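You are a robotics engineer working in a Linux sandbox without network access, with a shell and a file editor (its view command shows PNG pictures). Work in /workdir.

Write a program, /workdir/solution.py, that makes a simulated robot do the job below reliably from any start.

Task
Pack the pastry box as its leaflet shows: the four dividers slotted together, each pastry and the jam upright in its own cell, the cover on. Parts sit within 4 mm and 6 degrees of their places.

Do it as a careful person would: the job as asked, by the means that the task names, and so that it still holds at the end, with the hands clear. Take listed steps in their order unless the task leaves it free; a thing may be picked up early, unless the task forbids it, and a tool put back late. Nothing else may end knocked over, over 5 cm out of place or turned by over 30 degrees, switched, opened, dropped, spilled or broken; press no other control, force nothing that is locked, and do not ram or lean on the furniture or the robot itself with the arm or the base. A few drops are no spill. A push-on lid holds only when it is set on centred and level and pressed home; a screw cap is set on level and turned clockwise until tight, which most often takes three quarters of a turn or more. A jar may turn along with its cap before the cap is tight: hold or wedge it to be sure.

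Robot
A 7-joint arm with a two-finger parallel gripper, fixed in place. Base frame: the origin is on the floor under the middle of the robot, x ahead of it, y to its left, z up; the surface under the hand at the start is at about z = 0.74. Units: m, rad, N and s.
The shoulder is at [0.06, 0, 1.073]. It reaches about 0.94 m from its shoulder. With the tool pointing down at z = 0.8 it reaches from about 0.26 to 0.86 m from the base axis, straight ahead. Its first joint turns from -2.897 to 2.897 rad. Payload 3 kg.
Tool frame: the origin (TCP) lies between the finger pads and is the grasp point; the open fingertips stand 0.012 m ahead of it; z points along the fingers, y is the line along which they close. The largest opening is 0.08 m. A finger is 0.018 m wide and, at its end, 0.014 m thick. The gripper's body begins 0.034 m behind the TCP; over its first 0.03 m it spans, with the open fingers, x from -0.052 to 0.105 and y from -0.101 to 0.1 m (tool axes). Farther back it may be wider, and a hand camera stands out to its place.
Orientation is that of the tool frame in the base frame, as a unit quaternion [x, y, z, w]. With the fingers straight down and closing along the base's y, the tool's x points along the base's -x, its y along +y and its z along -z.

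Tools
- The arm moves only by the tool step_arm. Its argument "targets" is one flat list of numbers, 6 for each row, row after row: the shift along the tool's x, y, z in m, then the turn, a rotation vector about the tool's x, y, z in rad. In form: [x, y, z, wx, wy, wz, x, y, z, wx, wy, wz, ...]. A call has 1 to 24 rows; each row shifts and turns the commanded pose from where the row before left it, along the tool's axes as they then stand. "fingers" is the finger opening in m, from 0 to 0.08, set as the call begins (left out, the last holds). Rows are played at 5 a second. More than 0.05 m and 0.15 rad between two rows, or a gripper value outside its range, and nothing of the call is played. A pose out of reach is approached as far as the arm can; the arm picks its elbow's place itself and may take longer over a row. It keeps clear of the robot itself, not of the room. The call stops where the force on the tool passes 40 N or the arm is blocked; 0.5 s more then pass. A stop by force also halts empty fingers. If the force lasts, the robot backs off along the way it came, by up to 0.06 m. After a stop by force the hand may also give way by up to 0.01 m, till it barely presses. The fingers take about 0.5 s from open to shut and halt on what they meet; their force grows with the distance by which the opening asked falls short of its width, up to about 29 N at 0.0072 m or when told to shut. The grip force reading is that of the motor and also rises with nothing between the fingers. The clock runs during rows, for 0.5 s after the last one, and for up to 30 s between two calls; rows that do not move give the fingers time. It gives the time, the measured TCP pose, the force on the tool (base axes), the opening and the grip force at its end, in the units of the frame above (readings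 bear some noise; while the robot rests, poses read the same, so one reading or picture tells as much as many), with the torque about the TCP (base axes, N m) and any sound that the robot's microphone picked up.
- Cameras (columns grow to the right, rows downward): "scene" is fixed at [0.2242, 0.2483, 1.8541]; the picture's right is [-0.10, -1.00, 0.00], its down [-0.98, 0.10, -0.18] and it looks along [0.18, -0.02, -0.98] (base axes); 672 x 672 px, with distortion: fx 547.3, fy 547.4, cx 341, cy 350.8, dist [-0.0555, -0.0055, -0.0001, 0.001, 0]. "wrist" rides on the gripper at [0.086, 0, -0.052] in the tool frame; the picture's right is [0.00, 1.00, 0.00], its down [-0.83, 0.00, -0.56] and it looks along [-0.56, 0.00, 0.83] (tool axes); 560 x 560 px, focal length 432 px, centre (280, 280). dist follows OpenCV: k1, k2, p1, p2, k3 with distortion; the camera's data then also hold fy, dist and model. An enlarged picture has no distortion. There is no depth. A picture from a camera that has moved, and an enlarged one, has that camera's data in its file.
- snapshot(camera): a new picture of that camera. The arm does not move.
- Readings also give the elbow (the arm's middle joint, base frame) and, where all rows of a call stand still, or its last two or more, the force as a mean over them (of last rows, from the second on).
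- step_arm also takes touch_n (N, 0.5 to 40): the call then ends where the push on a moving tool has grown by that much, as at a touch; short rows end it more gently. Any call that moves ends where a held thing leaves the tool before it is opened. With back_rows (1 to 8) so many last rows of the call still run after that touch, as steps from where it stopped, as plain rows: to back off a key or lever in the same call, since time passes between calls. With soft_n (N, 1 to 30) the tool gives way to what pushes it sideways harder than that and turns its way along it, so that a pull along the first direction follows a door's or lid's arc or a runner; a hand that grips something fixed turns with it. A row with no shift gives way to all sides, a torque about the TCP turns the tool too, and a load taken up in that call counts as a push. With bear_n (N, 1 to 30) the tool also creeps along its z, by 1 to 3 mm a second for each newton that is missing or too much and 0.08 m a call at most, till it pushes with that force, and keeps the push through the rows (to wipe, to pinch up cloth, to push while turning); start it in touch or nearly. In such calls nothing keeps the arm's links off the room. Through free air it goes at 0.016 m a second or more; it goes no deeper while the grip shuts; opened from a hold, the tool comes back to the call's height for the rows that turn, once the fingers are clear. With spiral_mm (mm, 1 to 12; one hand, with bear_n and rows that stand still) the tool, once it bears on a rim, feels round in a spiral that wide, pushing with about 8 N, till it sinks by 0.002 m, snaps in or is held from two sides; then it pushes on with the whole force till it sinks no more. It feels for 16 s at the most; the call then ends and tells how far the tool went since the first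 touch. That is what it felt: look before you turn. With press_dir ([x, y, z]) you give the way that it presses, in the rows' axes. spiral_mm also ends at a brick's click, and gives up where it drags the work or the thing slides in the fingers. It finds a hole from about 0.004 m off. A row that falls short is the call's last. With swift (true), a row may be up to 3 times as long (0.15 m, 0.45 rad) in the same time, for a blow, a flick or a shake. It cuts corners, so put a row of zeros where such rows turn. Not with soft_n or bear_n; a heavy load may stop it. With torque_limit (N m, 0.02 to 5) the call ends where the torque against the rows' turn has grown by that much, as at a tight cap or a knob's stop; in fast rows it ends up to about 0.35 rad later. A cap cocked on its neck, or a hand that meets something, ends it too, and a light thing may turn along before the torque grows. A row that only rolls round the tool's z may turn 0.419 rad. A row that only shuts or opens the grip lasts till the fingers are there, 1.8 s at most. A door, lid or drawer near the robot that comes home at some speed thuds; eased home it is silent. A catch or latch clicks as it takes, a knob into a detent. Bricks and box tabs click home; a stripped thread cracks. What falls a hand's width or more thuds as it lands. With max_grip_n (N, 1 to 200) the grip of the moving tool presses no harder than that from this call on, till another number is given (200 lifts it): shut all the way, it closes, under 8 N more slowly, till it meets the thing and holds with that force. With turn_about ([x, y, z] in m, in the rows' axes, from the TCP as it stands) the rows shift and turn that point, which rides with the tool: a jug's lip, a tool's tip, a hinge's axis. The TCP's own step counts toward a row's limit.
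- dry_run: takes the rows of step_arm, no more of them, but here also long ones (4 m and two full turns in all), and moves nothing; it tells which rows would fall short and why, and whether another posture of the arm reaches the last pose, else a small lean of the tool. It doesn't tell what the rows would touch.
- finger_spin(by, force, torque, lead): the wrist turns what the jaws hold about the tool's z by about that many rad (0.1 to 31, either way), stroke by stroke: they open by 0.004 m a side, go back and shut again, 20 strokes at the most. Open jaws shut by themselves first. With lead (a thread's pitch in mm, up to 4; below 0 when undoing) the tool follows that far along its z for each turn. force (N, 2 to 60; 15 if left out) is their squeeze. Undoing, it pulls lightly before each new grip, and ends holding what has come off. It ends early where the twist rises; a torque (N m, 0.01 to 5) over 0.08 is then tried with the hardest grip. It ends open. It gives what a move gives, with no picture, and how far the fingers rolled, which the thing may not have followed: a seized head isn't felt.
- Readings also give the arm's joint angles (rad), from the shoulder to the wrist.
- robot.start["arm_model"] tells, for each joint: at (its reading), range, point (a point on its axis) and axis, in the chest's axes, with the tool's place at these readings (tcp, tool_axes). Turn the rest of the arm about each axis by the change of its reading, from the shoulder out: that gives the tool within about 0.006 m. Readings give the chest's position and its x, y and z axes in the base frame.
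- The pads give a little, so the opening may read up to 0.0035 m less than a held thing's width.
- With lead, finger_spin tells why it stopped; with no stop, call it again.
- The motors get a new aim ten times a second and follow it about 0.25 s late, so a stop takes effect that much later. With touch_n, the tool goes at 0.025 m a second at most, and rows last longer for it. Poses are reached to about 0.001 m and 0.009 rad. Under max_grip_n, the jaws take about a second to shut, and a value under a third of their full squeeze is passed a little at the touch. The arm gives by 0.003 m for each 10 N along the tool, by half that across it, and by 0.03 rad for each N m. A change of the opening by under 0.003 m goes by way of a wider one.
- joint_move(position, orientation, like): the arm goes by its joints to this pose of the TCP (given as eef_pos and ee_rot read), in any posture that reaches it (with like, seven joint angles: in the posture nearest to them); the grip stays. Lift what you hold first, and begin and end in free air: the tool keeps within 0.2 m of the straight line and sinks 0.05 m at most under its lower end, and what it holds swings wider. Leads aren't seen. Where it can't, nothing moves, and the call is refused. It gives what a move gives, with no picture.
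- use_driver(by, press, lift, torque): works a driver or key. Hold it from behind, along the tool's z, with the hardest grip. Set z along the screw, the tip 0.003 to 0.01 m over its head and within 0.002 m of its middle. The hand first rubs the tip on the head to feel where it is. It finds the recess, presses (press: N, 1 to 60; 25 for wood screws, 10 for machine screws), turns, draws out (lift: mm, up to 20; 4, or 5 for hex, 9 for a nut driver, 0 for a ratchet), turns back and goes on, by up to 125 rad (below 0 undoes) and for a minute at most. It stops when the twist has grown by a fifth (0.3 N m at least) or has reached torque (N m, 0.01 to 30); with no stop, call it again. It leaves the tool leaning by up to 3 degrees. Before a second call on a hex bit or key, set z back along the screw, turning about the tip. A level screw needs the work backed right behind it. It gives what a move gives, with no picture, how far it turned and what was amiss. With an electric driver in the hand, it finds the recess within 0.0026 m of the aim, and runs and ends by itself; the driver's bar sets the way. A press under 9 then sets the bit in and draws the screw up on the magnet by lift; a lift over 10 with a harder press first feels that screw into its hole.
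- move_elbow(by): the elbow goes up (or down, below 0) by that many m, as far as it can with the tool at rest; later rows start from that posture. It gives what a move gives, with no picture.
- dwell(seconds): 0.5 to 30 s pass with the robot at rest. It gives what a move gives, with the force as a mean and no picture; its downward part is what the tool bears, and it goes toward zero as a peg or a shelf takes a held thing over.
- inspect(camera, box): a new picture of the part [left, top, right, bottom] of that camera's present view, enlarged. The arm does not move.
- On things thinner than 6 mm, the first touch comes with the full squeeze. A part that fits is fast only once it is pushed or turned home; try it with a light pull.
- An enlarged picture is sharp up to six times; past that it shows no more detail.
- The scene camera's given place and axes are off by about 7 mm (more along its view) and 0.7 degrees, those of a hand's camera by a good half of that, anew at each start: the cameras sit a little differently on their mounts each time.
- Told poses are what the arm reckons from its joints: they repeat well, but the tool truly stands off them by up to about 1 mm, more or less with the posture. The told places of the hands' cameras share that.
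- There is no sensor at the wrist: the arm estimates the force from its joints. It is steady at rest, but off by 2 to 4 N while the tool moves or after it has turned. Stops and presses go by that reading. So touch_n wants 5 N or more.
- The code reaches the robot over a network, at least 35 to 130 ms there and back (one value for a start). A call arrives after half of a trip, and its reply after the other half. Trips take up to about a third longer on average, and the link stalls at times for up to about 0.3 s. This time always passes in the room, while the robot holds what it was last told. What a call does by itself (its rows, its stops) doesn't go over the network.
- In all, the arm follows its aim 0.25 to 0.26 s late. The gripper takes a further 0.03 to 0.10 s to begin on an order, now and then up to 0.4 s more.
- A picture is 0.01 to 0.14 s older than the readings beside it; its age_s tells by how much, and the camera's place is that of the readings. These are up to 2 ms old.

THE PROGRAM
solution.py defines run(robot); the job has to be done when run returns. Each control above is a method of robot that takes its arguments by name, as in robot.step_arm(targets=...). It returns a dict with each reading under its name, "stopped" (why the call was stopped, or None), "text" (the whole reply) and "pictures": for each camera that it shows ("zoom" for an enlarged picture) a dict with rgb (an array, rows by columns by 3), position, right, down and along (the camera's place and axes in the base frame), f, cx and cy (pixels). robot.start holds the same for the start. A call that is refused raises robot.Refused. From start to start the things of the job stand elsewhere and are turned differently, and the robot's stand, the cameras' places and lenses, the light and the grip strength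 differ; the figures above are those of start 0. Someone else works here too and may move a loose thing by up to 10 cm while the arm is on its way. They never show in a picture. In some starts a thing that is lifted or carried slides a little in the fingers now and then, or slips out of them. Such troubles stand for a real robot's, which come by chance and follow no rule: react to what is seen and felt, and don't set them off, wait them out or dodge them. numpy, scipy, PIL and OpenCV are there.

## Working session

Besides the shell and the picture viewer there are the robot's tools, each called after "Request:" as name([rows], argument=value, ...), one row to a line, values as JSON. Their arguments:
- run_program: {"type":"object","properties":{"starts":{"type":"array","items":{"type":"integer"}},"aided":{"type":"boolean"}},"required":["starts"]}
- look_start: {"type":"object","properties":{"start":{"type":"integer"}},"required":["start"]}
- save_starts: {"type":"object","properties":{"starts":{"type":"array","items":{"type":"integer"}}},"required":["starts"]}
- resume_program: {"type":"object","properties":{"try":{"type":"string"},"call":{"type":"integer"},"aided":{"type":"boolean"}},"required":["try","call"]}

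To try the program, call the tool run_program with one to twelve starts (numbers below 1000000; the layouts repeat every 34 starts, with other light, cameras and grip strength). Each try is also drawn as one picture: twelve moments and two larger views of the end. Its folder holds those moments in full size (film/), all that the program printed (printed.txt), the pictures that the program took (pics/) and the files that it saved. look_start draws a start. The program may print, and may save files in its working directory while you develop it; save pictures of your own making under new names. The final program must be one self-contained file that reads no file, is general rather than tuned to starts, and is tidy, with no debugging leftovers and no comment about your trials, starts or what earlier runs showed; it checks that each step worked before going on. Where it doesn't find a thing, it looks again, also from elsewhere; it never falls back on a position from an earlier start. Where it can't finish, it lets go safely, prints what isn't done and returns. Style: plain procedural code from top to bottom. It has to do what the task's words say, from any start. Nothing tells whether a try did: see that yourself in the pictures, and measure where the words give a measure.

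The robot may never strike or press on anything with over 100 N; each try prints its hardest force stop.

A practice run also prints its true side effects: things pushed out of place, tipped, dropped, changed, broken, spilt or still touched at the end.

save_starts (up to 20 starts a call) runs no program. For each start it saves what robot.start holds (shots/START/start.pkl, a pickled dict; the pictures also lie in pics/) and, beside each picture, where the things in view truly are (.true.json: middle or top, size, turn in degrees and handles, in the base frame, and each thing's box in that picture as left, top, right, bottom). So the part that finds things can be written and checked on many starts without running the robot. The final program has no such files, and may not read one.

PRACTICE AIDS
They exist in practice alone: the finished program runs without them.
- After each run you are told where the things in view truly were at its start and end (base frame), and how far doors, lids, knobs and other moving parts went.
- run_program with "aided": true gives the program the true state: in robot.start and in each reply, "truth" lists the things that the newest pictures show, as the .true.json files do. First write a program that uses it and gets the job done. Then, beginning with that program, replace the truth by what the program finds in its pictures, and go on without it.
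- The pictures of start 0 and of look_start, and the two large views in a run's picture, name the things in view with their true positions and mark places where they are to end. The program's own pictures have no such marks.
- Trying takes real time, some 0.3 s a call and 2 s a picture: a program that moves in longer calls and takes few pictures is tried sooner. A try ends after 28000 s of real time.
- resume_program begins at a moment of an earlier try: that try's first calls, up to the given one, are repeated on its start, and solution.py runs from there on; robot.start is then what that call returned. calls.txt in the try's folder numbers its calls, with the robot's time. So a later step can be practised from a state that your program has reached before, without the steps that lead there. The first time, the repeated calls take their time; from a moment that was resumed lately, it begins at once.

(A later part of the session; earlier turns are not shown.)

```bash
cd /workdir && sed -n 14,42p src/p4_search.py; cat src/p5_room.py src/p6_plans.py
```

```text
                cv2.fillConvexPoly(mask, cv2.convexHull(project(job, view, points).astype(np.int32)), 0)
    return cv2.erode(mask, np.ones((7, 7)), borderValue=0)


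def skin(job, thing, view):
    """Points on the surface of a pastry, one for every few pixels in which this view shows it."""
    camera = inverse(thing.pose) @ eye(job, view)
    pixels = 4 * np.argwhere((open_pixels(job, view, []) > open_pixels(job, view, [thing]))[::4, ::4])[:, ::-1]
    rays = np.c_[(pixels - view.centre) / view.f, np.ones(len(pixels))] @ camera[:3, :3].T
    depth = np.full(len(rays), np.inf)
    for points, _ in MODELS[thing.kind].lumps:
        faces = ConvexHull(points).equations
        slant = rays @ faces[:, :3].T
        meets = (0.8 * MM - faces @ camera[:, 3]) / slant
        enter, leave = np.where(slant < 0, meets, -np.inf).max(1), np.where(slant > 0, meets, np.inf).min(1)
        depth = np.minimum(depth, np.where(enter < leave, enter, np.inf))
    return apply(thing.pose, camera[:3, 3] + (rays * depth[:, None])[np.isfinite(depth)])


def fine_lines(view):
    """The pattern of fine lines that a view shows, whatever the light."""
    maps = cv2.GaussianBlur(view.maps, (0, 0), 1.2)
    steep = np.minimum(np.hypot(cv2.Sobel(maps, cv2.CV_32F, 0, 1), cv2.Sobel(maps, cv2.CV_32F, 1, 0)).sum(2), 0.6)
    return cv2.GaussianBlur(steep, (0, 0), 1.5) - cv2.GaussianBlur(steep, (0, 0), 6)


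def slide_between(job, first, second):
    """How the held pastry has shifted and turned in the plane of the pads from one view to another."""
    def pattern(lines, slide):
# ---------------------------------------------------------------- room for the hand, and reach

SHOULDER = np.array([0.06, 0, 1.073])
HAND = np.array([(0, 0, -67, 33, 106, 35), (-26, 0, -68, 31, 34, 38),
                 (66, 0, -68, 43, 36, 38), (0, 0, -180, 62, 62, 80)]) * MM
SPINS = (-1.97, 3.54)


def downward(heading):
    """The tool's axes with the fingers down and the camera looking toward this heading."""
    return np.c_[-level(heading), level(heading + np.pi / 2), -Z]


def separation(a, blocks_a, b, blocks_b):
    """A lower bound on the distance between two sets of blocks; below zero they overlap."""
    own, other = a[:3, :3].T, b[:3, :3].T
    axes = unit(np.vstack([own, other, np.cross(own[:, None], other).reshape(9, 3) + 1e-9])).T
    between = (apply(a, blocks_a[:, :3]) @ axes)[:, None] - apply(b, blocks_b[:, :3]) @ axes
    extent = (blocks_a[:, 3:] @ np.abs(own @ axes))[:, None] + blocks_b[:, 3:] @ np.abs(other @ axes)
    return (np.abs(between) - extent).max(2).min()


def room_of(job, frame, blocks, without=()):
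    """How far these blocks stay from the known things."""
    room = 0.1
    for thing in job.things:
        shape = MODELS[thing.kind]
        if spread(frame, thing.pose) < 1.5 * shape.size + 0.25 and thing not in without:
            room = min(room, separation(frame, blocks, thing.pose, shape.blocks))
    return room


def wrist_of(tool):
    """Where the forearm ends, from the shoulder, and the direction to there from the tool's axis."""
    ahead = tool[:3, 2]
    joint = tool[:3, 3] - 0.207 * ahead - SHOULDER
    inward = -unit(joint * (1, 1, 0))
    inward = unit(inward - (inward @ ahead) * ahead)
    return joint + 0.088 * inward, inward


def room_for_hand(job, tool, gap, without=()):
    wrist = np.r_[apply(inverse(tool), SHOULDER + wrist_of(tool)[0]), 0.045, 0.045, 0.045]
    blocks = np.vstack([HAND, finger_blocks(gap), wrist])
    return min(corners(tool, blocks)[:, 2].min() - job.table, room_of(job, tool, blocks, without))


def posture(tool):
    """A tool pose as bearing, radius and height about the shoulder, spin of the wrist, and lean."""
    arm = tool[:3, 3] - SHOULDER
    lean = swing(-Z, tool[:3, 2])
    heading = bearing(-(lean.T @ tool[:3, 0]))
    spin = wrap(heading - bearing(arm) - np.mean(SPINS)) + np.mean(SPINS)
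    return np.r_[bearing(arm), np.hypot(*arm[:2]), tool[2, 3], spin, turn(-bearing(arm) * Z) @ turn_of(lean)]


def tool_at(stance):
    side, radius, height, spin = stance[:4]
    return pose(SHOULDER * (1, 1, 0) + radius * level(side) + height * Z,
                turn(turn(side * Z) @ stance[4:]) @ downward(side + spin))


def strain(tool):
    """Zero well within the arm's reach, one at its limit, more beyond it."""
    ahead, (wrist, inward) = tool[:3, 2], wrist_of(tool)
    span = np.linalg.norm(wrist)
    elbow = np.arccos(np.clip((0.393 ** 2 + span ** 2 - 0.327 ** 2) / (2 * 0.393 * span), -1, 1))
    forearm = turn(elbow * unit(np.cross(Z, wrist))) @ unit(wrist)
    bend = np.arctan2(-forearm @ inward, forearm @ ahead)
    spin = np.arctan2(np.cross(tool[:3, 0], inward) @ ahead, tool[:3, 0] @ inward)
    spin = abs(wrap(spin - np.mean(SPINS))) - np.ptp(SPINS) / 2
    return max(0, 1 + (span - 0.712) / 0.03, 1 + (0.27 - span) / 0.03, 1 + spin / 0.2, 1 - bend / 0.3)
# ---------------------------------------------------------------- choosing grips

# For each kind: directions across which it can be held (degrees), its width there, the height
# that the fingertips come down to, and how much worse that hold is than the best. From ROUGH on,
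# the thing may shift as the fingers close, so that such a hold serves only to set it aside.
ALL_ROUND = range(0, 180, 15)
ROUGH = 2
HOLDS = {"long divider": [([90], 3, -5, 0), ([90], 3, -1, 0.6), ([90], 3, 2.5, 1.8)],
         "short divider": [([90], 3, -5, 0), ([90], 3, -1, 0.6), ([90], 3, 2.5, 1.8)],
         "cover": [([90], 5, 55, 0), ([90], 5, 62, 0.5)],
         "croissant": [([90], 37, 14, 0), ([90], 37, 16, 0.6), ([90], 37, 9, 0),
                       ([70, 110], 39, 14.5, 2), ([60, 120], 41, 14, 2.2),
                       ([60, 120, 45, 135], 44, 7, 2.4), ([30, 150], 50, 5, 3), ([15, 165, 0], 55, 4.5, 3.4)],
         "chocolate roll": [([90], 38, 11, 0), ([90], 38, 6, 0), ([0], 47, 13, 0.8), ([0], 47, 17, 1.5),
                            ([70, 110], 46, 10, 2), ([25, 45, 135, 155], 51, 15, 2.2)],
         "swirl": [(ALL_ROUND, 41, 18, 0), (ALL_ROUND, 41, 22, 0.8), (ALL_ROUND, 41, 13, 0), (ALL_ROUND, 41, 6, 0.2)],
         "brioche": [(ALL_ROUND, 18, 27.3, 0), (ALL_ROUND, 41, 10, 0.3), (ALL_ROUND, 41, 5, 0.3)],
         "jam": [(ALL_ROUND, 40, 22, 0), (ALL_ROUND, 40, 32, 0.5), (ALL_ROUND, 40, 12, 0.3)]}

# A roll in its cell can be taken only so high up that it slips easily.
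CELL_HOLDS = {"chocolate roll": [([0], 47, 22.6, 1.9)]}

PITCHES = (0, 12, -12, 24, -24, 34, -32, 42, 48)
ROLLS = (0, 7, -7, 14, -14, 21, -21, 27, -27)

# How the tool may lean to let go of a pastry that had fallen over, and how far that then has to drop.
LEANS = np.array([downward(0) @ turn(np.radians(roll) * X) @ turn(np.radians(pitch) * Y)
                  for pitch in range(-40, 71, 10) for roll in (0, 12, -12, 24, -24)])
DROPS = np.array([max(0, -corners(pose(18 * MM * Z, lean), HAND)[:, 2].min()) for lean in LEANS])


@functools.cache
def upright_grips(kind, boxed):
    """The tool's pose in the thing's frame as the fingers close, and once it is held, since a
    divider then lies flat to the pads."""
    grips, slides = [], [0]
    if kind in DIVIDERS:
        slides = [0, 10, -10] + [s * u for u in range(22, int(MODELS[kind].size / MM) - 8, 10) for s in (-1, 1)]
    rolls = ROLLS if MODELS[kind].period and kind != "cover" else [0]
    for directions, width, tips, worse in HOLDS[kind] + boxed * CELL_HOLDS.get(kind, []):
        for across, flip, slide, pitch, roll in itertools.product(directions, (-90, 90), slides, PITCHES, rolls):
            tools = [pose(np.array([slide, 0, tips + 5]) * MM, downward(np.radians(across + flip))
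                          @ turn(np.radians(lean) * X) @ turn(np.radians(pitch) * Y)) @ pose(-7 * MM * Z)
                     for lean in (roll, 0)]
            grips.append(SimpleNamespace(
                pose=tools[0], held=tools[kind in DIVIDERS], width=width * MM,
                true=kind in DIVIDERS or (roll == 0 and worse < ROUGH),
                cost=worse + abs(slide) / 70 + abs(pitch) / (40 if pitch > 0 else 25) + abs(roll) / 12))
    return grips


def flat_grips(thing):
    """Pinches of a flat divider by its edges, with the fingertips just above what it lies on."""
    grips = []
    for slide, flip, roll in itertools.product(range(-42, 43, 14), (0, np.pi), (0, 3, -3)):
        tools = [inverse(thing.pose) @ pose(apply(thing.pose, slide * MM * X) + (0.5 + 0.4 * abs(lean)) * MM * Z,
                                            downward(bearing(thing.pose[:3, 0]) + flip) @ turn(np.radians(lean) * X))
                 @ pose(-12 * MM * Z) for lean in (roll, 0)]
        grips.append(SimpleNamespace(pose=tools[0], held=tools[1], width=20 * MM, true=False,
                                     cost=abs(slide) / 70 + abs(roll) / 3))
    return grips


def lean_costs(held):
    """What it costs to let go with each of the leans; tilted by over 45 degrees, a pastry won't fall upright."""
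    tilts = np.degrees(np.arccos(np.clip(LEANS[:, 2] @ held[2, :3], -1, 1)))
    return np.interp(tilts, (0, 25, 45, 60, 105, 130, 180), (0, 0.4, 1.5, 3, 3.4, 5, 6)) + DROPS / (25 * MM)


def pinch(points, aside, depth):
    """Where the pads touch these points, given in the tool's axes, or None if they would slip off."""
    reached = (np.abs(points[:, 0] - aside) < 8 * MM) & (points[:, 2] < depth) & (points[:, 2] > depth - 18 * MM)
    passed = (np.abs(points[:, 0] - aside) < 11 * MM) & (points[:, 2] < depth + 4 * MM)
    if reached.sum() < 20 or np.ptp(points[passed, 1]) > np.ptp(points[reached, 1]) + 1.3 * MM:
        return None
    points = points[reached]
    return [np.average(points, 0, np.exp((side * points[:, 1] - max(side * points[:, 1])) / (0.3 * MM)))
            for side in (-1, 1)]


def pinches(job, thing):
    """Grips across a pastry, however it lies; the best let the hand set it down upright."""
    grips = []
    for heading, roll, pitch in itertools.product(range(0, 360, 15), ROLLS, PITCHES):
        axes = (thing.pose[:3, :3].T @ downward(np.radians(heading))
                @ turn(np.radians(roll) * X) @ turn(np.radians(pitch) * Y))
        above = thing.pose @ pose(WAIST, axes) @ pose(-15 * MM * Z)
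        if strain(above) > 1.3 or room_for_hand(job, above, 0.04, [thing]) < -4 * MM:
            continue
        points, cost = (crust(thing.kind) - WAIST) @ axes, lean_costs(axes).min() + abs(pitch) / 100 + abs(roll) / 25
        for aside, depth in itertools.product((0, 6, -6, 12, -12), (9, 4, 0, -4, -8)):
            if touches := pinch(points, aside * MM, depth * MM):
                line, middle = touches[1] - touches[0], np.mean(touches, axis=0)
                askew, off = np.arccos(unit(line)[1]), np.hypot(*middle[::2])
                if askew < 0.35 and 15 * MM < line[1] < 60 * MM:
                    tool = pose(WAIST, axes) @ pose((aside * MM, middle[1], (depth - 12) * MM))
                    grips.append(SimpleNamespace(
                        pose=tool, held=tool, width=line[1], true=False,
                        cost=cost + 4 * askew + off / (20 * MM) + (9 - depth) ** 2 / 150 + abs(aside) / 25))
    return sorted(grips, key=lambda grip: grip.cost)


def grips_of(job, thing):
    """The usual ways to hold a thing as it lies, best first."""
    if is_flat(thing):
        return sorted(flat_grips(thing), key=lambda grip: grip.cost)
    if thing.kind in PASTRIES and not is_upright(thing):
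        return []
    return sorted(upright_grips(thing.kind, thing in contents(job)), key=lambda grip: grip.cost)


def tightness(room):
    """What it costs to work with so little room."""
    return np.inf if room < 0.7 * MM else max(0, 1 - room / (5 * MM)) ** 2 * 2


def is_spoilt(thing, grip):
    """Whether a grip much like this has failed on the thing where it lies now."""
    return any(far < 5 * MM and angle < 0.3 for far, angle in (apart(thing.pose @ grip.pose, tool) for tool in thing.spoilt))


def taking(job, thing, grip, without=()):
    """How to come at the thing for this grip, or None."""
    tool = thing.pose @ grip.pose
    cost = strain(tool)
    if cost > 1:
        return None
    without, best = (thing, *without), None
    for play, narrow in ((16 * MM, 0), (11 * MM, 0.3), (7 * MM, 0.8)):
        gap = grip.width + play * (0.7 if thing.kind in DIVIDERS else 1)
        room = room_for_hand(job, tool, gap, without)
        if room < 0.7 * MM:
            continue
        above, back = (min(room_for_hand(job, shifted(tool, d * way), gap, without)
                           for d in (0.012, 0.025, 0.045, 0.07)) for way in (Z, -tool[:3, 2]))
        total = cost + narrow + tightness(min(room, above))
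        if best is None or total < best.cost:
            best = SimpleNamespace(gap=gap, way=-tool[:3, 2] if back > min(room, above) - MM else Z, cost=total)
        if room > 5 * MM:
            break
    return best if best and best.cost < np.inf else None


def like_poses(kind, goal, grip):
    """The poses at the goal that look alike."""
    if kind == "cover" or goal[2, 2] < 0.99:
        turns = [0]
    elif MODELS[kind].period:
        turns = np.arange(0, 6.28, MODELS[kind].period)
    else:
        turns = np.arange(4) * np.pi / 2 - bearing(grip.held[:3, 1])
    return [goal @ pose(axes=turn(angle * Z)) for angle in turns]


def laying(job, thing, grip, goal, without=()):
    """Where the tool lets go of the thing so that it ends at the goal, or None."""
    gap, without, best = grip.width + 8 * MM, (thing, *without), None
    for end in like_poses(thing.kind, goal, grip):
        tool = end @ grip.held
        cost = strain(tool)
        if cost > 1:
            continue
        cost += 0.3 * apart(tool, job.tool)[1] if job.held else 0
        drop, most = 0, (14 if ground(job, end[:3, 3]) > job.table + 2 * MM else 34) * MM * (thing.kind in PASTRIES)
        least = 1.9 * MM if most else 0.9 * MM
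        while drop <= most and (room := room_for_hand(job, shifted(tool, drop * Z), gap, without)) < least:
            drop += 1.1 * least - room
        if drop > most:
            continue
        above = min(room_for_hand(job, shifted(tool, (drop + d) * Z), gap, without) for d in (0.008, 0.025, 0.05))
        cost += drop / (10 * MM) + tightness(above if most else min(above, room))
        if cost < (best.cost if best else np.inf):
            best = SimpleNamespace(end=end, tool=shifted(tool, drop * Z), gap=gap, drop=drop, cost=cost)
    return best


def best_plan(job, things, goal, limit=np.inf):
    """The best way to bring one of the things to the goal in a single move, or None."""
    best = None
    for thing in things:
        for grip in grips_of(job, thing):
            if grip.cost > limit:
                break
            take = grip.true and not is_spoilt(thing, grip) and taking(job, thing, grip)
            lay = take and grip.cost + take.cost < limit and laying(job, thing, grip, goal)
            if lay and grip.cost + take.cost + lay.cost < limit:
                limit = grip.cost + take.cost + lay.cost
                best = SimpleNamespace(thing=thing, grip=grip, take=take, spot=None, cost=limit)
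    return best


def takings(job, thing, without=()):
    """The few best ways to take a thing, each unlike the others, whatever comes after."""
    plans = []
    for source in (grips_of, pinches) if thing.kind in PASTRIES else (grips_of,):
        for grip in () if plans else source(job, thing):
            if take := not is_spoilt(thing, grip) and taking(job, thing, grip, without):
                plans.append(SimpleNamespace(thing=thing, grip=grip, take=take, spot=None, cost=grip.cost + take.cost))
            if len(plans) > 40:
                break
    plans.sort(key=lambda plan: plan.cost)
    return [plan for i, plan in enumerate(plans)
            if all(apart(plan.grip.pose, other.grip.pose)[1] > 0.1 for other in plans[:i])][:4]


def free_spots(job, thing):
    """Places on the counter, among the known things and well within reach, with the most room first."""
    hull = cv2.convexHull(np.float32([other.pose[:2, 3] for other in job.things]))
    pad, spots = np.array([(0, 0, 20, 22, 22, 20)]) * MM, []
    for side, radius in itertools.product(job.side + np.arange(-1.2, 1.2, 0.05), np.arange(0.38, 0.75, 0.03)):
        spot = SHOULDER * (1, 1, 0) + radius * level(side)
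        if cv2.pointPolygonTest(hull, tuple(spot[:2]), True) > -0.01:
            spot = pose(spot + ground(job, spot) * Z)
            room = room_of(job, spot, pad, [thing])
            if room > 8 * MM and spot[2, 3] < job.table + 1.5 * MM:
                spots.append((0.1 * spread(spot, thing.pose) + 0.3 * max(0, 0.47 - radius)
                              - min(room, MODELS[thing.kind].size + 0.015), spot))
    return [spot for _, spot in sorted(spots, key=lambda spot: spot[0])[:12]]


def releases(thing, grip):
    """How a thing may stand on level ground as this grip lets go of it: upright, or as nearly as can be."""
    found = [(0, 0, MODELS[thing.kind].rests[0])] if thing.kind not in PASTRIES or is_upright(thing) else []
    for cost, drop, lean in zip(lean_costs(grip.held), DROPS, LEANS) if thing.kind in PASTRIES else ():
        axes = lean @ grip.held[:3, :3].T
        found.append((cost + 0.01, drop, pose(np.r_[-(axes @ WAIST)[:2], -(crust(thing.kind) @ axes[2]).min()], axes)))
    return [SimpleNamespace(cost=cost, drop=drop, rest=rest) for cost, drop, rest in sorted(found, key=lambda it: it[0])]


def parking(job, thing, grip, release, spots, goal=None):
    """The best free place where the thing can be laid from this grip, and from where it can go to the goal."""
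    start, spoilt, ends, found = thing.pose, thing.spoilt, [], None
    for (rank, spot), angle in itertools.product(enumerate(spots), np.arange(0, 6.28, np.pi / 6)):
        end = spot @ pose(axes=turn((bearing(start[:3, 0]) + angle) * Z)) @ release.rest
        lay = (strain(end @ grip.held) < 0.6 and room_of(job, end, MODELS[thing.kind].blocks, [thing]) > 8 * MM
               and laying(job, thing, grip, end))
        if lay and lay.cost < 2 + release.drop / (10 * MM):
            ends.append((lay.cost + 0.05 * rank + 0.05 * abs(wrap(angle)), end))
    for _, end in sorted(ends, key=lambda it: it[0]):
        thing.pose, thing.spoilt = end, []
        if goal is None or release.cost or best_plan(job, [thing], goal, limit=2.5):
            found = end
            break
    thing.pose, thing.spoilt = start, spoilt
    return found


def leaning_spot(job, thing, grip):
    """Where a flat divider is let go so that it leans on the ends of the rack's rails, top edge up."""
    rack, up = known(job, "rack"), np.sign(thing.pose[2, 1]) * Z
    for side in (-1, 1) if rack else ():
        end = rack.pose @ pose(np.array([0, side * 64.3, 10.5]) * MM, np.c_[np.cross(up, -side * Y), up, -side * Y])
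        tool = pose(end[:3, 3] + 8 * MM * Z, (end @ grip.held)[:3, :3])
        if (room_of(job, shifted(end, -9 * MM * Z), MODELS[thing.kind].blocks, [thing, rack]) > 4 * MM
                and room_for_hand(job, tool, 36 * MM, [thing]) > 0 and laying(job, thing, grip, end)):
            return end
    return None


def setting_aside(job, thing, goal):
    """A plan that sets the thing down elsewhere, as upright as can be, or None."""
    spots, options = free_spots(job, thing), []
    for plan in takings(job, thing):
        ways = releases(thing, plan.grip)[:1 if is_upright(thing) else 20]
        options += [(plan.cost + release.cost - ways[0].cost, plan, release) for release in ways]
    for _, plan, release in sorted(options, key=lambda option: option[0]):
        plan.spot = leaning_spot(job, thing, plan.grip) if is_flat(thing) else parking(job, thing, plan.grip, release, spots, goal)
        if plan.spot is not None:
            return plan
    return None


def side_step(job, things, goal, movable):
    """A plan that sets one of the things down where it can be gripped better, or clears a neighbour away."""
    for thing in things:
        if plan := setting_aside(job, thing, goal):
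            return plan
    for thing in things:
        for other in sorted(movable, key=lambda other: spread(other.pose, thing.pose)):
            if other is not thing and spread(other.pose, thing.pose) < 0.12 and takings(job, thing, [other]):
                if plan := setting_aside(job, other, None):
                    return plan
    return None
```

```bash
cd /workdir && cat src/p7_motion.py src/p8_scene.py
```

```text
# ---------------------------------------------------------------- moving and looking

WIDE = 0.08
CARRY = 0.055


def measured(job):
    return pose(job.reading["eef_pos"], Rotation.from_quat(job.reading["ee_rot"]).as_matrix())


def move(job, path, rest=3, **options):
    """Leads the tool straight from pose to pose; tells whether it got to the last without a stop."""
    rows, at = [], job.tool
    for goal in path:
        far, angle = apart(at, goal)
        for left in range(int(max(far / 0.04, angle / 0.13)) + 1, 0, -1):
            before, at = at, between(at, goal, 1 / left)
            step = inverse(before) @ at
            rows.append(np.r_[step[:3, 3], turn_of(step[:3, :3])])
    rows += [np.zeros(6)] * rest
    for first in range(0, len(rows), 24):
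        job.reading = job.robot.step_arm(targets=np.ravel(rows[first:first + 24]).tolist(), **options)
        if job.reading["stopped"]:
            break
    far, angle = apart(at, measured(job))
    arrived = not job.reading["stopped"] and far < 3 * MM and angle < 0.03
    job.tool = between(at, measured(job), 0.5 if arrived else 1)
    if job.held:
        job.held.pose = measured(job) @ job.hold
        if job.reading["stopped"] and job.reading["finger_force"] < 2:
            job.reading = job.robot.step_arm(targets=[0.0] * 36)
        if job.reading["finger_gap"] < 0.45 * job.gap:
            lose(job, job.held)
            job.held = None
    return arrived


def line_up(job, tool):
    """Comes to rest at a pose close by, more exactly than a single move does."""
    for _ in range(4):
        move(job, [tool])
        if spread(measured(job), tool) < 0.3 * MM:
            break


def set_fingers(job, gap, force=200):
    """Opens or shuts the fingers and waits until they have come to rest."""
    job.gap = min(gap, WIDE)
    move(job, [], 3, fingers=float(job.gap), max_grip_n=force)
    for _ in range(4):
        before = job.reading["finger_gap"]
        if abs(before - job.gap) < MM or job.held:
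            break
        move(job, [], 1)
        if abs(job.reading["finger_gap"] - before) < 0.4 * MM:
            break
    job.gap = job.reading["finger_gap"]


def room_on_way(job, tool):
    """How far the hand and its load stay from the known things and from any low unknown one."""
    room, lowest = room_for_hand(job, tool, job.gap, [job.held]), corners(tool, finger_blocks(job.gap))[:, 2].min()
    if job.held:
        load = tool @ job.hold, MODELS[job.held.kind].blocks
        room, lowest = min(room, room_of(job, *load, [job.held])), min(lowest, corners(*load)[:, 2].min())
    return min(room, lowest - job.table - 0.04) if strain(tool) < 1.4 else -1


def route(job, goal):
    """The way to a pose: round about the shoulder, and higher or farther in where that is needed."""
    start, end = posture(job.tool), posture(goal)
    enough = min(0.02, room_on_way(job, job.tool), room_on_way(job, goal)) - 3 * MM
    best, most = None, -np.inf
    for rise, radius in ((0, 1), (0, 0.6), (0, 0.5), (0.02, 1), (0.04, 0.7), (0.04, 0.55), (0.04, 0.45),
                         (0.09, 0.6), (0.15, 0.45), (0.3, 0.45)):
        stances = [start, start.copy(), end.copy(), end]
        for via in stances[1:3]:
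            via[4:] *= 1 if via[1] < radius else 0.5
            via[1:3] = min(via[1], radius), max(start[2], end[2]) + rise
        path = []
        for a, b in zip(stances, stances[1:]):
            count = int(np.linalg.norm((b - a) * (a[1], 1, 1, 0.3, 0.3, 0.3, 0.3)) / 0.033 + 0.97)
            path += [tool_at(a + (b - a) * (i + 1) / count) for i in range(count)]
        path = path[:-1] + [goal]
        room = min(room_on_way(job, tool) for tool in path)
        if room > most:
            best, most = path, room
        if room >= enough:
            break
    return best


def mend_posture(job):
    """Brings the elbow back above the arm where it has wandered to the side."""
    if abs(job.reading["joint angles"][2]) > 0.45:
        side, _, _, spin = posture(job.tool)[:4]
        try:
            if room_on_way(job, job.tool) > 0.07:
                job.robot.joint_move(position=job.reading["eef_pos"], orientation=job.reading["ee_rot"],
                                     like=[float(side), 0, 0, 2.2, 0, 0.8, float(-spin)])
            else:
                job.robot.move_elbow(by=0.3)
        except job.robot.Refused:
            pass
        move(job, [])


def travel(job, goal):
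    """Goes to a pose through free air; tells whether it got there, with its load if it had one."""
    load = job.held
    for wander in (0.9, np.inf):
        arrived = move(job, route(job, goal))
        if job.held is not load:
            return False
        if (not arrived and apart(job.tool, goal)[0] > 3 * MM) or abs(job.reading["joint angles"][2]) > wander:
            side, radius, height, spin = posture(job.tool)[:4]
            move(job, route(job, tool_at(np.r_[side, np.clip(radius, 0.45, 0.6), max(height, job.table + 0.2), spin, 0, 0, 0])))
        mend_posture(job)
        if apart(job.tool, goal)[0] < 3 * MM and apart(job.tool, goal)[1] < 0.05:
            return job.held is load
    return False


def look(job):
    picture = job.robot.snapshot(camera="wrist")["pictures"]["wrist"]
    return new_view(picture, job.reading["eef_pos"], job.reading["finger_gap"])


def viewpoint(target, spin, pitch, distance):
    """The tool pose from which the camera has this point in the middle of its picture."""
    axes = downward(bearing(target - SHOULDER) + spin) @ turn(pitch * Y)
    return pose(target - axes @ (distance * MOUNT[:3, 2] + MOUNT[:3, 3]), axes)


def can_look(job, tool, target):
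    camera = (tool @ MOUNT)[:3, 3]
    return (strain(tool) < 0.8 and room_on_way(job, tool) > 0.025
            and not any(behind(thing.pose, MODELS[thing.kind].blocks, target[None], camera)[0]
                        for thing in job.things if thing.kind == "leaflet"))


def overlook(job, place, distance=0.3, count=1, spin=None):
    """Views of a place on the counter from above, each from another side."""
    target, views = np.r_[place[:2], job.table + 0.02], []
    for _ in range(count):
        wish = posture(job.tool)[3] if spin is None or views else spin
        options = []
        for turned, pitch, extra in itertools.product(np.arange(-1.6, 3.3, 0.4), (0.6, 0.35, 0.1), (0, 0.08)):
            tool = viewpoint(target, turned, pitch, distance + extra)
            again = max([0] + [np.pi - apart(tool, view.tool)[1] for view in views])
            options.append((0.4 * abs(turned - wish) + 2 * abs(pitch - 0.4) + 10 * extra + 1.2 * again, tool))
        tool = next((tool for _, tool in sorted(options, key=lambda option: option[0])
                     if can_look(job, tool, target)), None)
        if tool is not None and travel(job, tool):
            views.append(look(job))
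    return views


def look_closely(job, place):
    """Slanting views of a place from close by, all the way round."""
    target, views = np.r_[place[:2], job.table + 0.02], []
    for spin in sorted((-1.5, 0, 1.5, 3), reverse=bool(posture(job.tool)[3] > 0.8)):
        tools = [viewpoint(target, spin + turned, pitch, distance)
                 for pitch, distance in ((-0.15, 0.18), (0, 0.2), (0.15, 0.22), (0.35, 0.24)) for turned in (0, 0.4, -0.4)]
        tool = next((tool for tool in tools if can_look(job, tool, target)), None)
        if tool is not None and travel(job, tool):
            views.append(look(job))
    return views
# ---------------------------------------------------------------- keeping track of the things

def survey_counter(job, width=1.0):
    """Views of the counter from high above; each survey looks from other places than the last."""
    shift, radius, distance = ((0, 0.62, 0.52), (0.25, 0.55, 0.45), (0.1, 0.7, 0.45))[job.surveys % 3]
    job.surveys += 1
    sides = job.side + np.arange(-width - shift, width + 0.3, 0.5)
    set_fingers(job, WIDE)
    views = []
    for side in sides[::-1] if posture(job.tool)[0] > job.side else sides:
        spot = SHOULDER * (1, 1, 0) + radius * level(side) + job.table * Z
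        if abs(side) < 2.3 and travel(job, viewpoint(spot, 3.1, 0.65, distance)):
            views.append(look(job))
    return views


def look_round_box(job, box):
    """Views of the box from all sides and at several slants."""
    views, target = [], box.pose[:3, 3] + 0.01 * Z
    for spin, pitch, distance in ((3, 0, 0.3), (3, 0.45, 0.26), (2.2, 0.1, 0.21), (1.5, 0.3, 0.32),
                                  (0.3, -0.1, 0.3), (0, 0.5, 0.26), (-0.6, 0.1, 0.21), (-1.3, 0, 0.3)):
        tool = viewpoint(target, spin, pitch, distance)
        if can_look(job, tool, target) and travel(job, tool):
            views.append(look(job))
    return views


def get_bearings(job):
    """Finds the box, calibrates the camera on it, and then finds all the other things."""
    move(job, [shifted(job.tool, (job.table + 0.4 - job.tool[2, 3]) * Z)])
    for width in (1.0, 1.0, 1.5, 2.0):
        views = survey_counter(job, width)
        middle = SHOULDER + 0.5 / width * level(job.side)
        job.things, job.neutral = [], np.median([view.usual for view in views], axis=0)
        discover(job, views, middle, 0.7 * width ** 0.5, ("leaflet", "box", "cover"))
        box = known(job, "box")
        if box is None or (missing(job, "leaflet") and width < 2):
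            continue
        close = look_round_box(job, box)
        job.things = [box]
        if calibrate(job, box, close + views) >= 5:
            job.doubt = MM
            read_heading(job, box, close)
            discover(job, views, middle, 0.7 * width ** 0.5, LARGE)
            discover(job, views + close, middle, 0.7 * width ** 0.5, PASTRIES)
            return
        job.mount, job.table = MOUNT, TABLE
    job.things = []
    raise RuntimeError("the box was not found")


def contents(job):
    """The things that are in or on the box."""
    box = known(job, "box")
    return [thing for thing in job.things if box and thing is not box and thing is not job.held
            and np.all(np.abs(apply(inverse(box.pose), thing.pose[:3, 3])[:2]) < INSIDE)]


def lose(job, thing):
    """Notes that a thing is no longer where it was; the box takes along what it holds."""
    if thing.kind == "box":
        job.riders = contents(job)
        job.things = [other for other in job.things if other not in job.riders]
    job.things.remove(thing)
    job.lost.append(thing)


def refit(job, thing, views, reach=4 * MM):
    """Fits a known thing anew. True if it is seen there, False if it is gone, None if that can't be told."""
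    before, riders = thing.pose, contents(job) if thing.kind == "box" else []
    fit(job, thing, views, 0 if thing.kind in PASTRIES and not is_upright(thing) else reach)
    if thing.match < 0.5 or thing.seen < (0.55 if thing.kind in PASTRIES else 0.08):
        thing.pose = before
        return False if thing.seen > 0.5 and thing.match < 0.4 else None
    for rider in riders:
        rider.pose = thing.pose @ inverse(before) @ rider.pose
    return True


def refresh(job, views, around, reach=0.2):
    """Fits the loose things near a place anew, and loses those that are gone."""
    loose = [thing for thing in job.things
             if thing is not job.held and thing.kind != "leaflet" and thing not in contents(job)]
    for thing in sorted(loose, key=lambda thing: -MODELS[thing.kind].size):
        if spread(thing.pose, around) < reach + MODELS[thing.kind].size and refit(job, thing, views) is False:
            lose(job, thing)


def check_contents(job, views):
    """Fits the pastries in the box anew, and loses those that are not where they were laid."""
    for thing in contents(job):
        if thing.kind in PASTRIES and refit(job, thing, views, 6 * MM) is False:
            lose(job, thing)


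def check_dividers(job, views):
    """Loses the dividers in the box that no longer stand where they were set."""
    for thing in contents(job):
        if thing.kind in DIVIDERS and is_upright(thing):
            start = thing.pose
            fit(job, thing, views, 2 * MM).pose = start
            if thing.seen > 0.5 and thing.match < 0.58:
                lose(job, thing)


def study(job, chart):
    """Sees from close by how the missing pastries lie, where the chart shows something like one."""
    def promise(spot):
        return spot.score - 0.6 * min([0.25] + [spread(spot.pose, thing.pose) for thing in job.lost])

    spots = [spot for spot in sorted(pastry_spots(job, chart), key=promise, reverse=True) if spot.score > 0.7]
    for _ in range(3):
        if not (kinds := [kind for kind in PASTRIES if missing(job, kind)]) or not spots:
            return
        near = [spot.pose[:3, 3] for spot in spots if spread(spot.pose, spots[0].pose) < 25 * MM]
        spots = [spot for spot in spots if spread(spot.pose, spots[0].pose) >= 25 * MM]
        views = look_closely(job, np.mean(near, axis=0))
        guesses = [guess for place in near[:2] for kind in kinds for guess in lying_at(job, views, place, kind)]
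        for guess in guesses:
            guess.studied = True
            if guess.pose[2, 2] > 0.99 and guess.pose[2, 3] < ground(job, guess.pose[:3, 3]) + 3 * MM:
                guess.pose = pose(guess.pose[:3, 3], swing(guess.pose[:3, 2], Z) @ guess.pose[:3, :3])
                guess.pose = fit(job, settle(job, new_thing(guess.kind, guess.pose)), views, 2 * MM).pose
        admit(job, guesses, 0.5)


def take_stock(job, views, middle, reach, kinds):
    """Adds what the views show of the missing things, the box first."""
    if missing(job, "box"):
        discover(job, views, middle, reach, ["box"])
        box, old = known(job, "box"), next(thing for thing in job.lost if thing.kind == "box")
        if box is None:
            return
        if box.pose[:3, 0] @ old.pose[:3, 0] < 0:
            box.pose = turned_round(box.pose)
        for rider in job.riders:
            rider.pose = box.pose @ inverse(old.pose) @ rider.pose
        job.things += job.riders
    kinds = list(kinds) + [thing.kind for thing in job.lost]
    chart = discover(job, views, middle, reach, kinds)
    if any(missing(job, kind) for kind in PASTRIES if kind in kinds) and not job.held:
        study(job, chart)
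    job.lost = [thing for thing in job.lost if missing(job, thing.kind)]


def search_at(job, place, kinds):
    """Looks for the missing things of these kinds around a place."""
    views, rack = overlook(job, place, 0.34, 2), known(job, "rack")
    refresh(job, views, pose(place))
    check_contents(job, views)
    if set(kinds) & set(DIVIDERS) and rack and spread(rack.pose, pose(place)) < 0.08:
        job.things.remove(rack)
        discover(job, views, place, 0.2, ["rack"])
        job.things += [rack] * missing(job, "rack")
    take_stock(job, views, place, 0.25, kinds)


def find_missing(job, kind):
    """Looks where things were last seen, then at the rack or in the box, then all over the counter."""
    def wanted():
        return [other for other in ("box", kind) if missing(job, other)] + [thing.kind for thing in job.lost]

    if not job.held:
        set_fingers(job, WIDE)
    for thing in list(job.lost):
        if missing(job, thing.kind):
            search_at(job, thing.pose[:3, 3], [thing.kind])
    if kind in DIVIDERS and missing(job, kind) and known(job, "rack"):
        search_at(job, known(job, "rack").pose[:3, 3], DIVIDERS)
    if wanted() and not job.held:
        if job.lost and known(job, "box"):
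            search_at(job, known(job, "box").pose[:3, 3], wanted())
        if wanted():
            take_stock(job, survey_counter(job), SHOULDER + 0.5 * level(job.side), 0.7, wanted() + list(PASTRIES))
    job.things += [thing for thing in job.lost if thing.kind in ("pan", "rack")]
    job.lost = [thing for thing in job.lost if missing(job, thing.kind)]
```

```bash
cd /workdir && cat src/p9_job.py
```

```text
# ---------------------------------------------------------------- taking and laying

HOVER = 0.07
GENTLE = 6


def holding(job):
    """The grip that the fingers really have on their load."""
    return SimpleNamespace(held=inverse(job.hold), width=job.gap)


def in_pads(kind, hold):
    """Where a thing sits in the tool's frame once the pads have closed on it."""
    if kind in PASTRIES:
        return hold
    face = np.eye(3)[np.argmax(np.abs(hold[1, :3]))]
    normal = hold[:3, :3] @ face
    return pose(axes=swing(normal, np.sign(normal[1]) * Y)) @ hold @ pose(-(normal @ hold[:3, 3]) * face)


def raised(job, tool):
    """The pose straight above this one in which the hand carries its load."""
    parts = corners(tool @ job.hold, MODELS[job.held.kind].blocks), corners(tool, HAND)
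    return shifted(tool, (job.table + CARRY - np.vstack(parts)[:, 2].min()) * Z)


def way_out(job):
    """The least shift from which a pastry rises clear of what overhangs it."""
    load, blocks = job.held, MODELS[job.held.kind].blocks

    def worth(shift):
        rising = min(room_of(job, shifted(load.pose, shift + rise * MM * Z), blocks, [load]) for rise in (4, 11, 18, 25))
        beside = room_for_hand(job, shifted(job.tool, shift + 2 * MM * Z), job.gap, [load]) + 3 * MM
        return min(rising, beside, 4 * MM) - 0.2 * np.linalg.norm(shift)

    shifts = [far * MM * level(angle) for far in (0, 4, 8, 12, 16) for angle in np.arange(8) * np.pi / 4]
    return max(shifts, key=worth) if load.kind in PASTRIES else 0 * Z


def feel_down(job, tool):
    """Goes to a pose until something is touched; a stop that was for no touch does not come twice."""
    for _ in range(2):
        move(job, [tool], touch_n=GENTLE)
        if apart(job.tool, tool)[0] < 3 * MM:
            return True
    return False


def approach(job, plan, views):
    """Comes to hover over the planned grip, looking at the thing until its place is sure."""
    thing, grip, take = plan.thing, plan.grip, plan.take
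    for _ in range(3):
        aim = thing.pose
        if not travel(job, shifted(aim @ grip.pose, HOVER * take.way)):
            return None
        views = views + [look(job)]
        there = refit(job, thing, views[-1:], 6 * MM)
        if there is False or (there is None and not refit(job, thing, views, 6 * MM)):
            lose(job, thing)
            return None
        refit(job, thing, views, 2 * MM)
        for other in job.things:
            if other.kind in ("pan", "cover") and other is not thing and spread(other.pose, aim) < 0.25:
                refit(job, other, views, 2 * MM)
        take = taking(job, thing, grip)
        far, angle = apart(aim, thing.pose)
        if take is None or (far < 3 * MM and angle < 0.1):
            break
    return take


def take_hold(job, thing, width, true):
    """Shuts the fingers on the thing; tells whether they hold it."""
    set_fingers(job, 0, GENTLE if thing.kind in PASTRIES else 2 * GENTLE if is_flat(thing) else 200)
    less, more = (2, 1) if thing.kind not in PASTRIES else (5, 5) if true else (12, 8)
    if not width - less * MM < job.gap < width + more * MM:
        return False
    if thing.kind in PASTRIES:
        job.gripped, line = look(job), measured(job)[:3, 1]
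        thing.pose = centred = shifted(thing.pose, line * (line @ (measured(job) - thing.pose)[:3, 3]))
        there = refit(job, thing, [job.gripped], 0 if true else 12 * MM)
        far, angle = apart(centred, thing.pose)
        if true:
            thing.pose = pose(centred[:3, 3], between(centred, thing.pose, 0.5)[:3, :3])
            if there is False or far > 4.5 * MM or angle > 0.1:
                return False
    thing.studied = False
    job.held, job.hold = thing, in_pads(thing.kind, inverse(measured(job)) @ thing.pose)
    return True


def lift(job):
    loose = shifted(job.tool, 2 * MM * Z)
    aside = shifted(loose, way_out(job))
    move(job, [loose, aside, raised(job, aside)], 1)


def grasp(job, plan, views):
    """Grips the thing as planned; tells whether the fingers hold it."""
    thing, grip = plan.thing, plan.grip
    take = approach(job, plan, views)
    if take is None:
        return False
    if is_upright(thing) and thing not in contents(job):
        thing.origin = thing.pose
    tool = thing.pose @ grip.pose
    move(job, [shifted(tool, HOVER * take.way)], 0, fingers=float(take.gap))
    set_fingers(job, take.gap)
    if feel_down(job, tool):
        if is_flat(thing):
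            move(job, [shifted(tool, -3.5 * MM * Z)])
        if take_hold(job, thing, grip.width, grip.true):
            return True
        set_fingers(job, take.gap)
    thing.spoilt.append(tool)
    move(job, [shifted(job.tool, HOVER * take.way)])
    return False


def check_hold(job, view):
    """Sees whether a pastry has slid between the pads, and notes where it sits now; tells how far it went.
    A brioche is too smooth to show that."""
    if job.held.kind not in PASTRIES or job.held.kind == "brioche":
        return 0
    slide, job.gripped = slide_between(job, job.gripped, view), view
    job.hold = slide @ job.hold
    job.held.pose = measured(job) @ job.hold
    return np.linalg.norm(apply(slide, 10 * MM * Z) - 10 * MM * Z) + 0.02 * apart(slide, np.eye(4))[1]


def check_box(job, view):
    """Fits the box anew, or finds it again; tells whether this view was enough."""
    box = known(job, "box")
    if refit(job, box, [view], 5 * MM):
        return True
    if not refit(job, box, overlook(job, box.pose[:3, 3])):
        lose(job, box)
        find_missing(job, "box")
    return False


def hover_over(job, aim):
    """Carries the load to above its goal and lines it up there; gives the way to lay it, or None."""
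    thing, lay = job.held, None
    for _ in range(5):
        goal = aim() if job.held else None
        last, lay = lay, goal is not None and laying(job, thing, holding(job), goal)
        if not lay:
            break
        if last and apart(last.tool, lay.tool)[0] < 3 * MM and apart(last.tool, lay.tool)[1] < 0.05:
            return lay
        if not travel(job, raised(job, lay.tool)):
            break
        view, box = look(job), known(job, "box")
        check_hold(job, view)
        if box and thing.kind != "cover" and spread(box.pose, lay.end) < 0.1 and not check_box(job, view):
            lay = None
    return None


def lower(job, lay):
    """Lowers a pastry to where it is let go; tells whether it got there without sliding."""
    box = known(job, "box")
    boxed = box and spread(box.pose, lay.end) < 0.1
    move(job, [shifted(lay.tool, (job.tool[2, 3] - lay.tool[2, 3]) * Z)], 1)
    feel_down(job, lay.tool)
    if job.held is None or job.tool[2, 3] - lay.tool[2, 3] > (6 if boxed else 15) * MM:
        return False
    return not boxed or check_hold(job, look(job)) < 3.5 * MM


def ease_in(job, lay):
    """Eases a divider or the cover onto its seat, feeling about where it meets an edge; tells whether it got there."""
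    height = 27 * MM
    if not feel_down(job, shifted(lay.tool, height * Z)):
        return False
    for along, across in ((0, 0), (1, 0), (-1, 0), (0, 1), (0, -1), (2, 0), (-2, 0)):
        seat = shifted(lay.tool, lay.end[:3, :3] @ (along, across, 0) * 1.2 * MM)
        line_up(job, shifted(seat, height * Z))
        move(job, [shifted(seat, rise * Z) for rise in np.arange(-1.5 * MM, height, 2.5 * MM)[::-1]], touch_n=GENTLE)
        short = job.tool[2, 3] - seat[2, 3]
        if job.held is None or short < 5 * MM:
            move(job, [shifted(job.tool, -short * Z)], 1)
            return job.held is not None
        height = short + 4 * MM
        move(job, [shifted(job.tool, 4 * MM * Z)], 1)
    return False


def let_go(job, gap):
    """Opens the fingers and rises clear of what they held."""
    thing, job.held = job.held, None
    set_fingers(job, gap)
    move(job, [shifted(job.tool, HOVER * Z)])
    return thing


def check_laid(job, thing):
    """Sees where a thing has come to rest, and loses it if it does not stand as it was laid."""
    def stands(views, reach):
        if thing in contents(job) and thing.kind != "cover":
            refit(job, known(job, "box"), views, 3 * MM)
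        return refit(job, thing, views, reach) and (thing.kind not in PASTRIES or thing.match * likeness(job, thing, views) > 0.65)

    there = thing.kind != "cover" and stands([look(job)], (2 if thing.kind in DIVIDERS else 7) * MM)
    if there and thing.kind in PASTRIES:
        return
    set_fingers(job, WIDE)
    views = overlook(job, thing.pose[:3, 3], 0.28)
    if not (there or stands(views, 7 * MM)):
        lose(job, thing)
    if thing.kind in DIVIDERS and known(job, "box"):
        refit(job, known(job, "box"), views, 3 * MM)
        check_dividers(job, views)


def lay_down(job, aim):
    """Brings the load to its goal and sees where it has come to rest; tells whether it let go there."""
    for _ in range(3):
        lay = hover_over(job, aim)
        if lay is None:
            break
        if (lower if job.held.kind in PASTRIES else ease_in)(job, lay):
            thing = let_go(job, lay.gap)
            thing.pose = pose(np.r_[thing.pose[:2, 3], lay.end[2, 3]],
                              swing(thing.pose[:3, :3] @ lay.end[2, :3], Z) @ thing.pose[:3, :3])
            (check_laid if lay.end[2, 2] > 0.9999 else lose)(job, thing)
            return True
        move(job, [raised(job, job.tool) if job.held else shifted(job.tool, HOVER * Z)])
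    return False


def nudge(job, goal):
    """Shifts a pastry to the middle of its cell, holding it just clear of the floor."""
    thing, period = job.held, MODELS[job.held.kind].period
    twist = wrap(bearing(goal[:3, 0]) - bearing(thing.pose[:3, 0]), period) if period else 0
    tool = pose(goal[:3, 3], turn(twist * Z) @ swing(thing.pose[:3, 2], Z) @ thing.pose[:3, :3]) @ inverse(job.hold)
    move(job, [shifted(job.tool, 2 * MM * Z), shifted(tool, 2 * MM * Z), shifted(tool, 0.5 * MM * Z)], touch_n=GENTLE)
    if job.held:
        check_laid(job, let_go(job, job.gap + 6 * MM))
    else:
        move(job, [shifted(job.tool, HOVER * Z)])


def stand_up(job, spot):
    """Drops a flat divider against the rack's rails, tips it upright between the fingers and lifts it."""
    thing, lay = job.held, hover_over(job, lambda: spot)
    if lay is None:
        return
    feel_down(job, lay.tool)
    if job.held is None:
        return
    job.held = None
    set_fingers(job, 26 * MM)
    foot = np.r_[spot[:2, 3], job.table] + 0.8 * MM * spot[:3, 2]
    thing.pose = pose(foot + 10 * MM * Z, swing(spot[:3, 2], Z) @ spot[:3, :3])
    low, deep, high = (pose(foot + (12 + tips) * MM * Z, lay.tool[:3, :3]) for tips in (1.5, 5, 14))
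    move(job, [shifted(job.tool, 5 * MM * Z), high], fingers=36 * MM)
    feel_down(job, deep)
    move(job, [low])
    set_fingers(job, 0, GENTLE)
    set_fingers(job, 0)
    move(job, [high])
    move(job, [deep], touch_n=GENTLE)
    set_fingers(job, 7 * MM)
    if feel_down(job, deep) and take_hold(job, thing, 3 * MM, True):
        lift(job)
    else:
        let_go(job, 26 * MM)
        lose(job, thing)


def set_down_here(job):
    """Lowers the load until it touches something, and lets go of it."""
    lowest = corners(job.held.pose, MODELS[job.held.kind].blocks)[:, 2].min()
    move(job, [shifted(job.tool, (job.table - lowest) * Z)], touch_n=GENTLE)
    if job.held:
        lose(job, let_go(job, job.gap + 8 * MM))


def put_away(job):
    """Sets the load down on a free place, or back where it came from."""
    thing = job.held
    if thing.kind not in PASTRIES and thing.origin is not None:
        lay_down(job, lambda: thing.origin)
    for release in releases(thing, holding(job))[:20] if job.held else ():
        if job.held and (spot := parking(job, thing, holding(job), release, free_spots(job, thing))) is not None:
            lay_down(job, lambda: spot)
    if job.held:
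        set_down_here(job)


# ---------------------------------------------------------------- the job

def places_in_box():
    """What goes where in the box's frame, in the leaflet's order."""
    places = [("long divider", pose((0, s * CELL[1] / 2, FLOOR + 10 * MM))) for s in (1, -1)]
    places += [("short divider", pose((s * CELL[0] / 2, 0, FLOOR + 10 * MM), turn(np.pi / 2 * Z))) for s in (-1, 1)]
    for row, kinds in enumerate(ROWS):
        places += [(kind, pose(CELL * (column - 1, 1 - row, 0) + FLOOR * Z)) for column, kind in enumerate(kinds)]
    return [SimpleNamespace(kind=kind, pose=where, tries=0, mends=0)
            for kind, where in places + [("cover", pose(2 * MM * Z))]]


def goal_of(job, place):
    return known(job, "box").pose @ place.pose if known(job, "box") else None


def occupant(job, place):
    """The thing of the right kind that stands in or close to this place, if there is one."""
    return next((thing for thing in contents(job) if thing.kind == place.kind and is_upright(thing)
                 and apart(thing.pose, goal_of(job, place))[0] < 15 * MM), None)


def misfit(job, place):
    """How far a place's occupant is off, as a share of the 4 mm and 6 degrees that are allowed,
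    or for a long divider of the play that the slots of the short ones leave."""
    thing = occupant(job, place)
    if thing is None:
        return np.inf
    local, period = inverse(goal_of(job, place)) @ thing.pose, MODELS[thing.kind].period
    twist = abs(wrap(bearing(local[:3, 0]), period)) if period else 0
    angle = np.hypot(twist, np.arccos(np.clip(local[2, 2], -1, 1)))
    slots = abs(local[1, 3]) + twist * CELL[0] / 2 if thing.kind == "long divider" else 0
    return max(np.linalg.norm(local[:3, 3]) / (4 * MM), angle / np.radians(6), slots / (1.5 * MM))


def next_place(job):
    """The first place that is empty or worth mending; the more mends have failed, the more is let pass."""
    return next((place for place in job.places if misfit(job, place) > (0.75, 1, 1, 1, 99)[min(place.mends, 4)]), None)


def next_move(job, place):
    """A plan toward filling a place. What is in the way in the box, or has fallen into it, comes first."""
    packed, there = [occupant(job, other) for other in job.places], occupant(job, place)
    loose = [thing for thing in job.things if thing.kind in PASTRIES + DIVIDERS and thing not in packed]
    if place.kind == "long divider" and (across := [thing for thing in contents(job) if thing.kind == "short divider"]):
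        return side_step(job, across, None, loose)
    strays = sorted((thing for thing in loose if thing in contents(job)), key=lambda thing: spread(thing.pose, goal_of(job, place)))
    own = [there] if there else [thing for thing in job.things if thing.kind == place.kind and thing not in packed]
    if strays:
        own = [thing for thing in own if thing in strays]
        loose += [thing for thing in packed if thing and thing.kind in PASTRIES]
    elif there and there.kind in PASTRIES:
        return next(iter(takings(job, there)), None)
    return (best_plan(job, own, goal_of(job, place))
            or side_step(job, own or strays, goal_of(job, place) if own else None, loose))


def fill(job, place):
    """One move toward filling a place in the box."""
    place.mends += occupant(job, place) is not None
    plan, lost = next_move(job, place), len(job.lost)
    if plan is None:
        for thing in job.things:
            thing.spoilt = []
        return
    set_fingers(job, WIDE)
    views = overlook(job, plan.thing.pose[:3, 3], spin=posture(plan.thing.pose @ plan.grip.pose)[3])
    refresh(job, views, plan.thing.pose)
    if is_flat(plan.thing):
        read_slots(job, plan.thing, views)
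    plan = next_move(job, place) if len(job.lost) == lost else None
    if plan is None:
        return
    thing, spot, in_cell = plan.thing, plan.spot, plan.thing is occupant(job, place) and place.kind in PASTRIES
    if not grasp(job, plan, views):
        return
    if in_cell and spot is None:
        nudge(job, goal_of(job, place))
        return
    lift(job)
    if job.held and is_flat(thing):
        stand_up(job, spot)
        spot = None
    if job.held:
        lay_down(job, lambda: goal_of(job, place) if spot is None else spot)
        if job.held:
            put_away(job)


def look_over_box(job):
    """Makes sure of the box and of all the pastries in it before they are covered."""
    box = known(job, "box")
    set_fingers(job, WIDE)
    views = overlook(job, box.pose[:3, 3], 0.3, 2)
    if not refit(job, box, views, 5 * MM):
        lose(job, box)
    check_contents(job, views)
    for thing in contents(job):
        if thing.kind in PASTRIES and not thing.studied and thing.match * likeness(job, thing, views) < 0.65:
            lose(job, thing)


def run(robot):
    scene = robot.start["pictures"]["scene"]
    aim = scene["position"] + np.array(scene["along"]) * (TABLE - scene["position"][2]) / scene["along"][2]
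    job = SimpleNamespace(robot=robot, reading=robot.start, gap=robot.start["finger_gap"],
                          held=None, hold=None, gripped=None, things=[], lost=[], riders=[], places=places_in_box(),
                          side=bearing(aim - SHOULDER), surveys=0, mount=MOUNT, doubt=4 * MM, table=TABLE, neutral=np.zeros(3))
    job.tool = measured(job)
    try:
        get_bearings(job)
        for kind in PASTRIES + ("cover",):
            if missing(job, kind):
                find_missing(job, kind)
        while place := next_place(job):
            place.tries += 1
            if place.tries > 12:
                raise RuntimeError(f"the {place.kind} did not get into its place")
            if job.lost or missing(job, place.kind):
                find_missing(job, place.kind)
            if place.kind == "cover" and known(job, "box") and not occupant(job, place):
                look_over_box(job)
            if known(job, "box") and next_place(job) is place:
                fill(job, place)
    except (RuntimeError, ValueError, robot.Refused) as trouble:
        print("Stopped:", trouble)
        if job.held:
            set_down_here(job)
    undone = [place.kind for place in job.places if misfit(job, place) > 1]
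    print("Not in place: " + ", ".join(undone) if undone else "The box is packed.")
```

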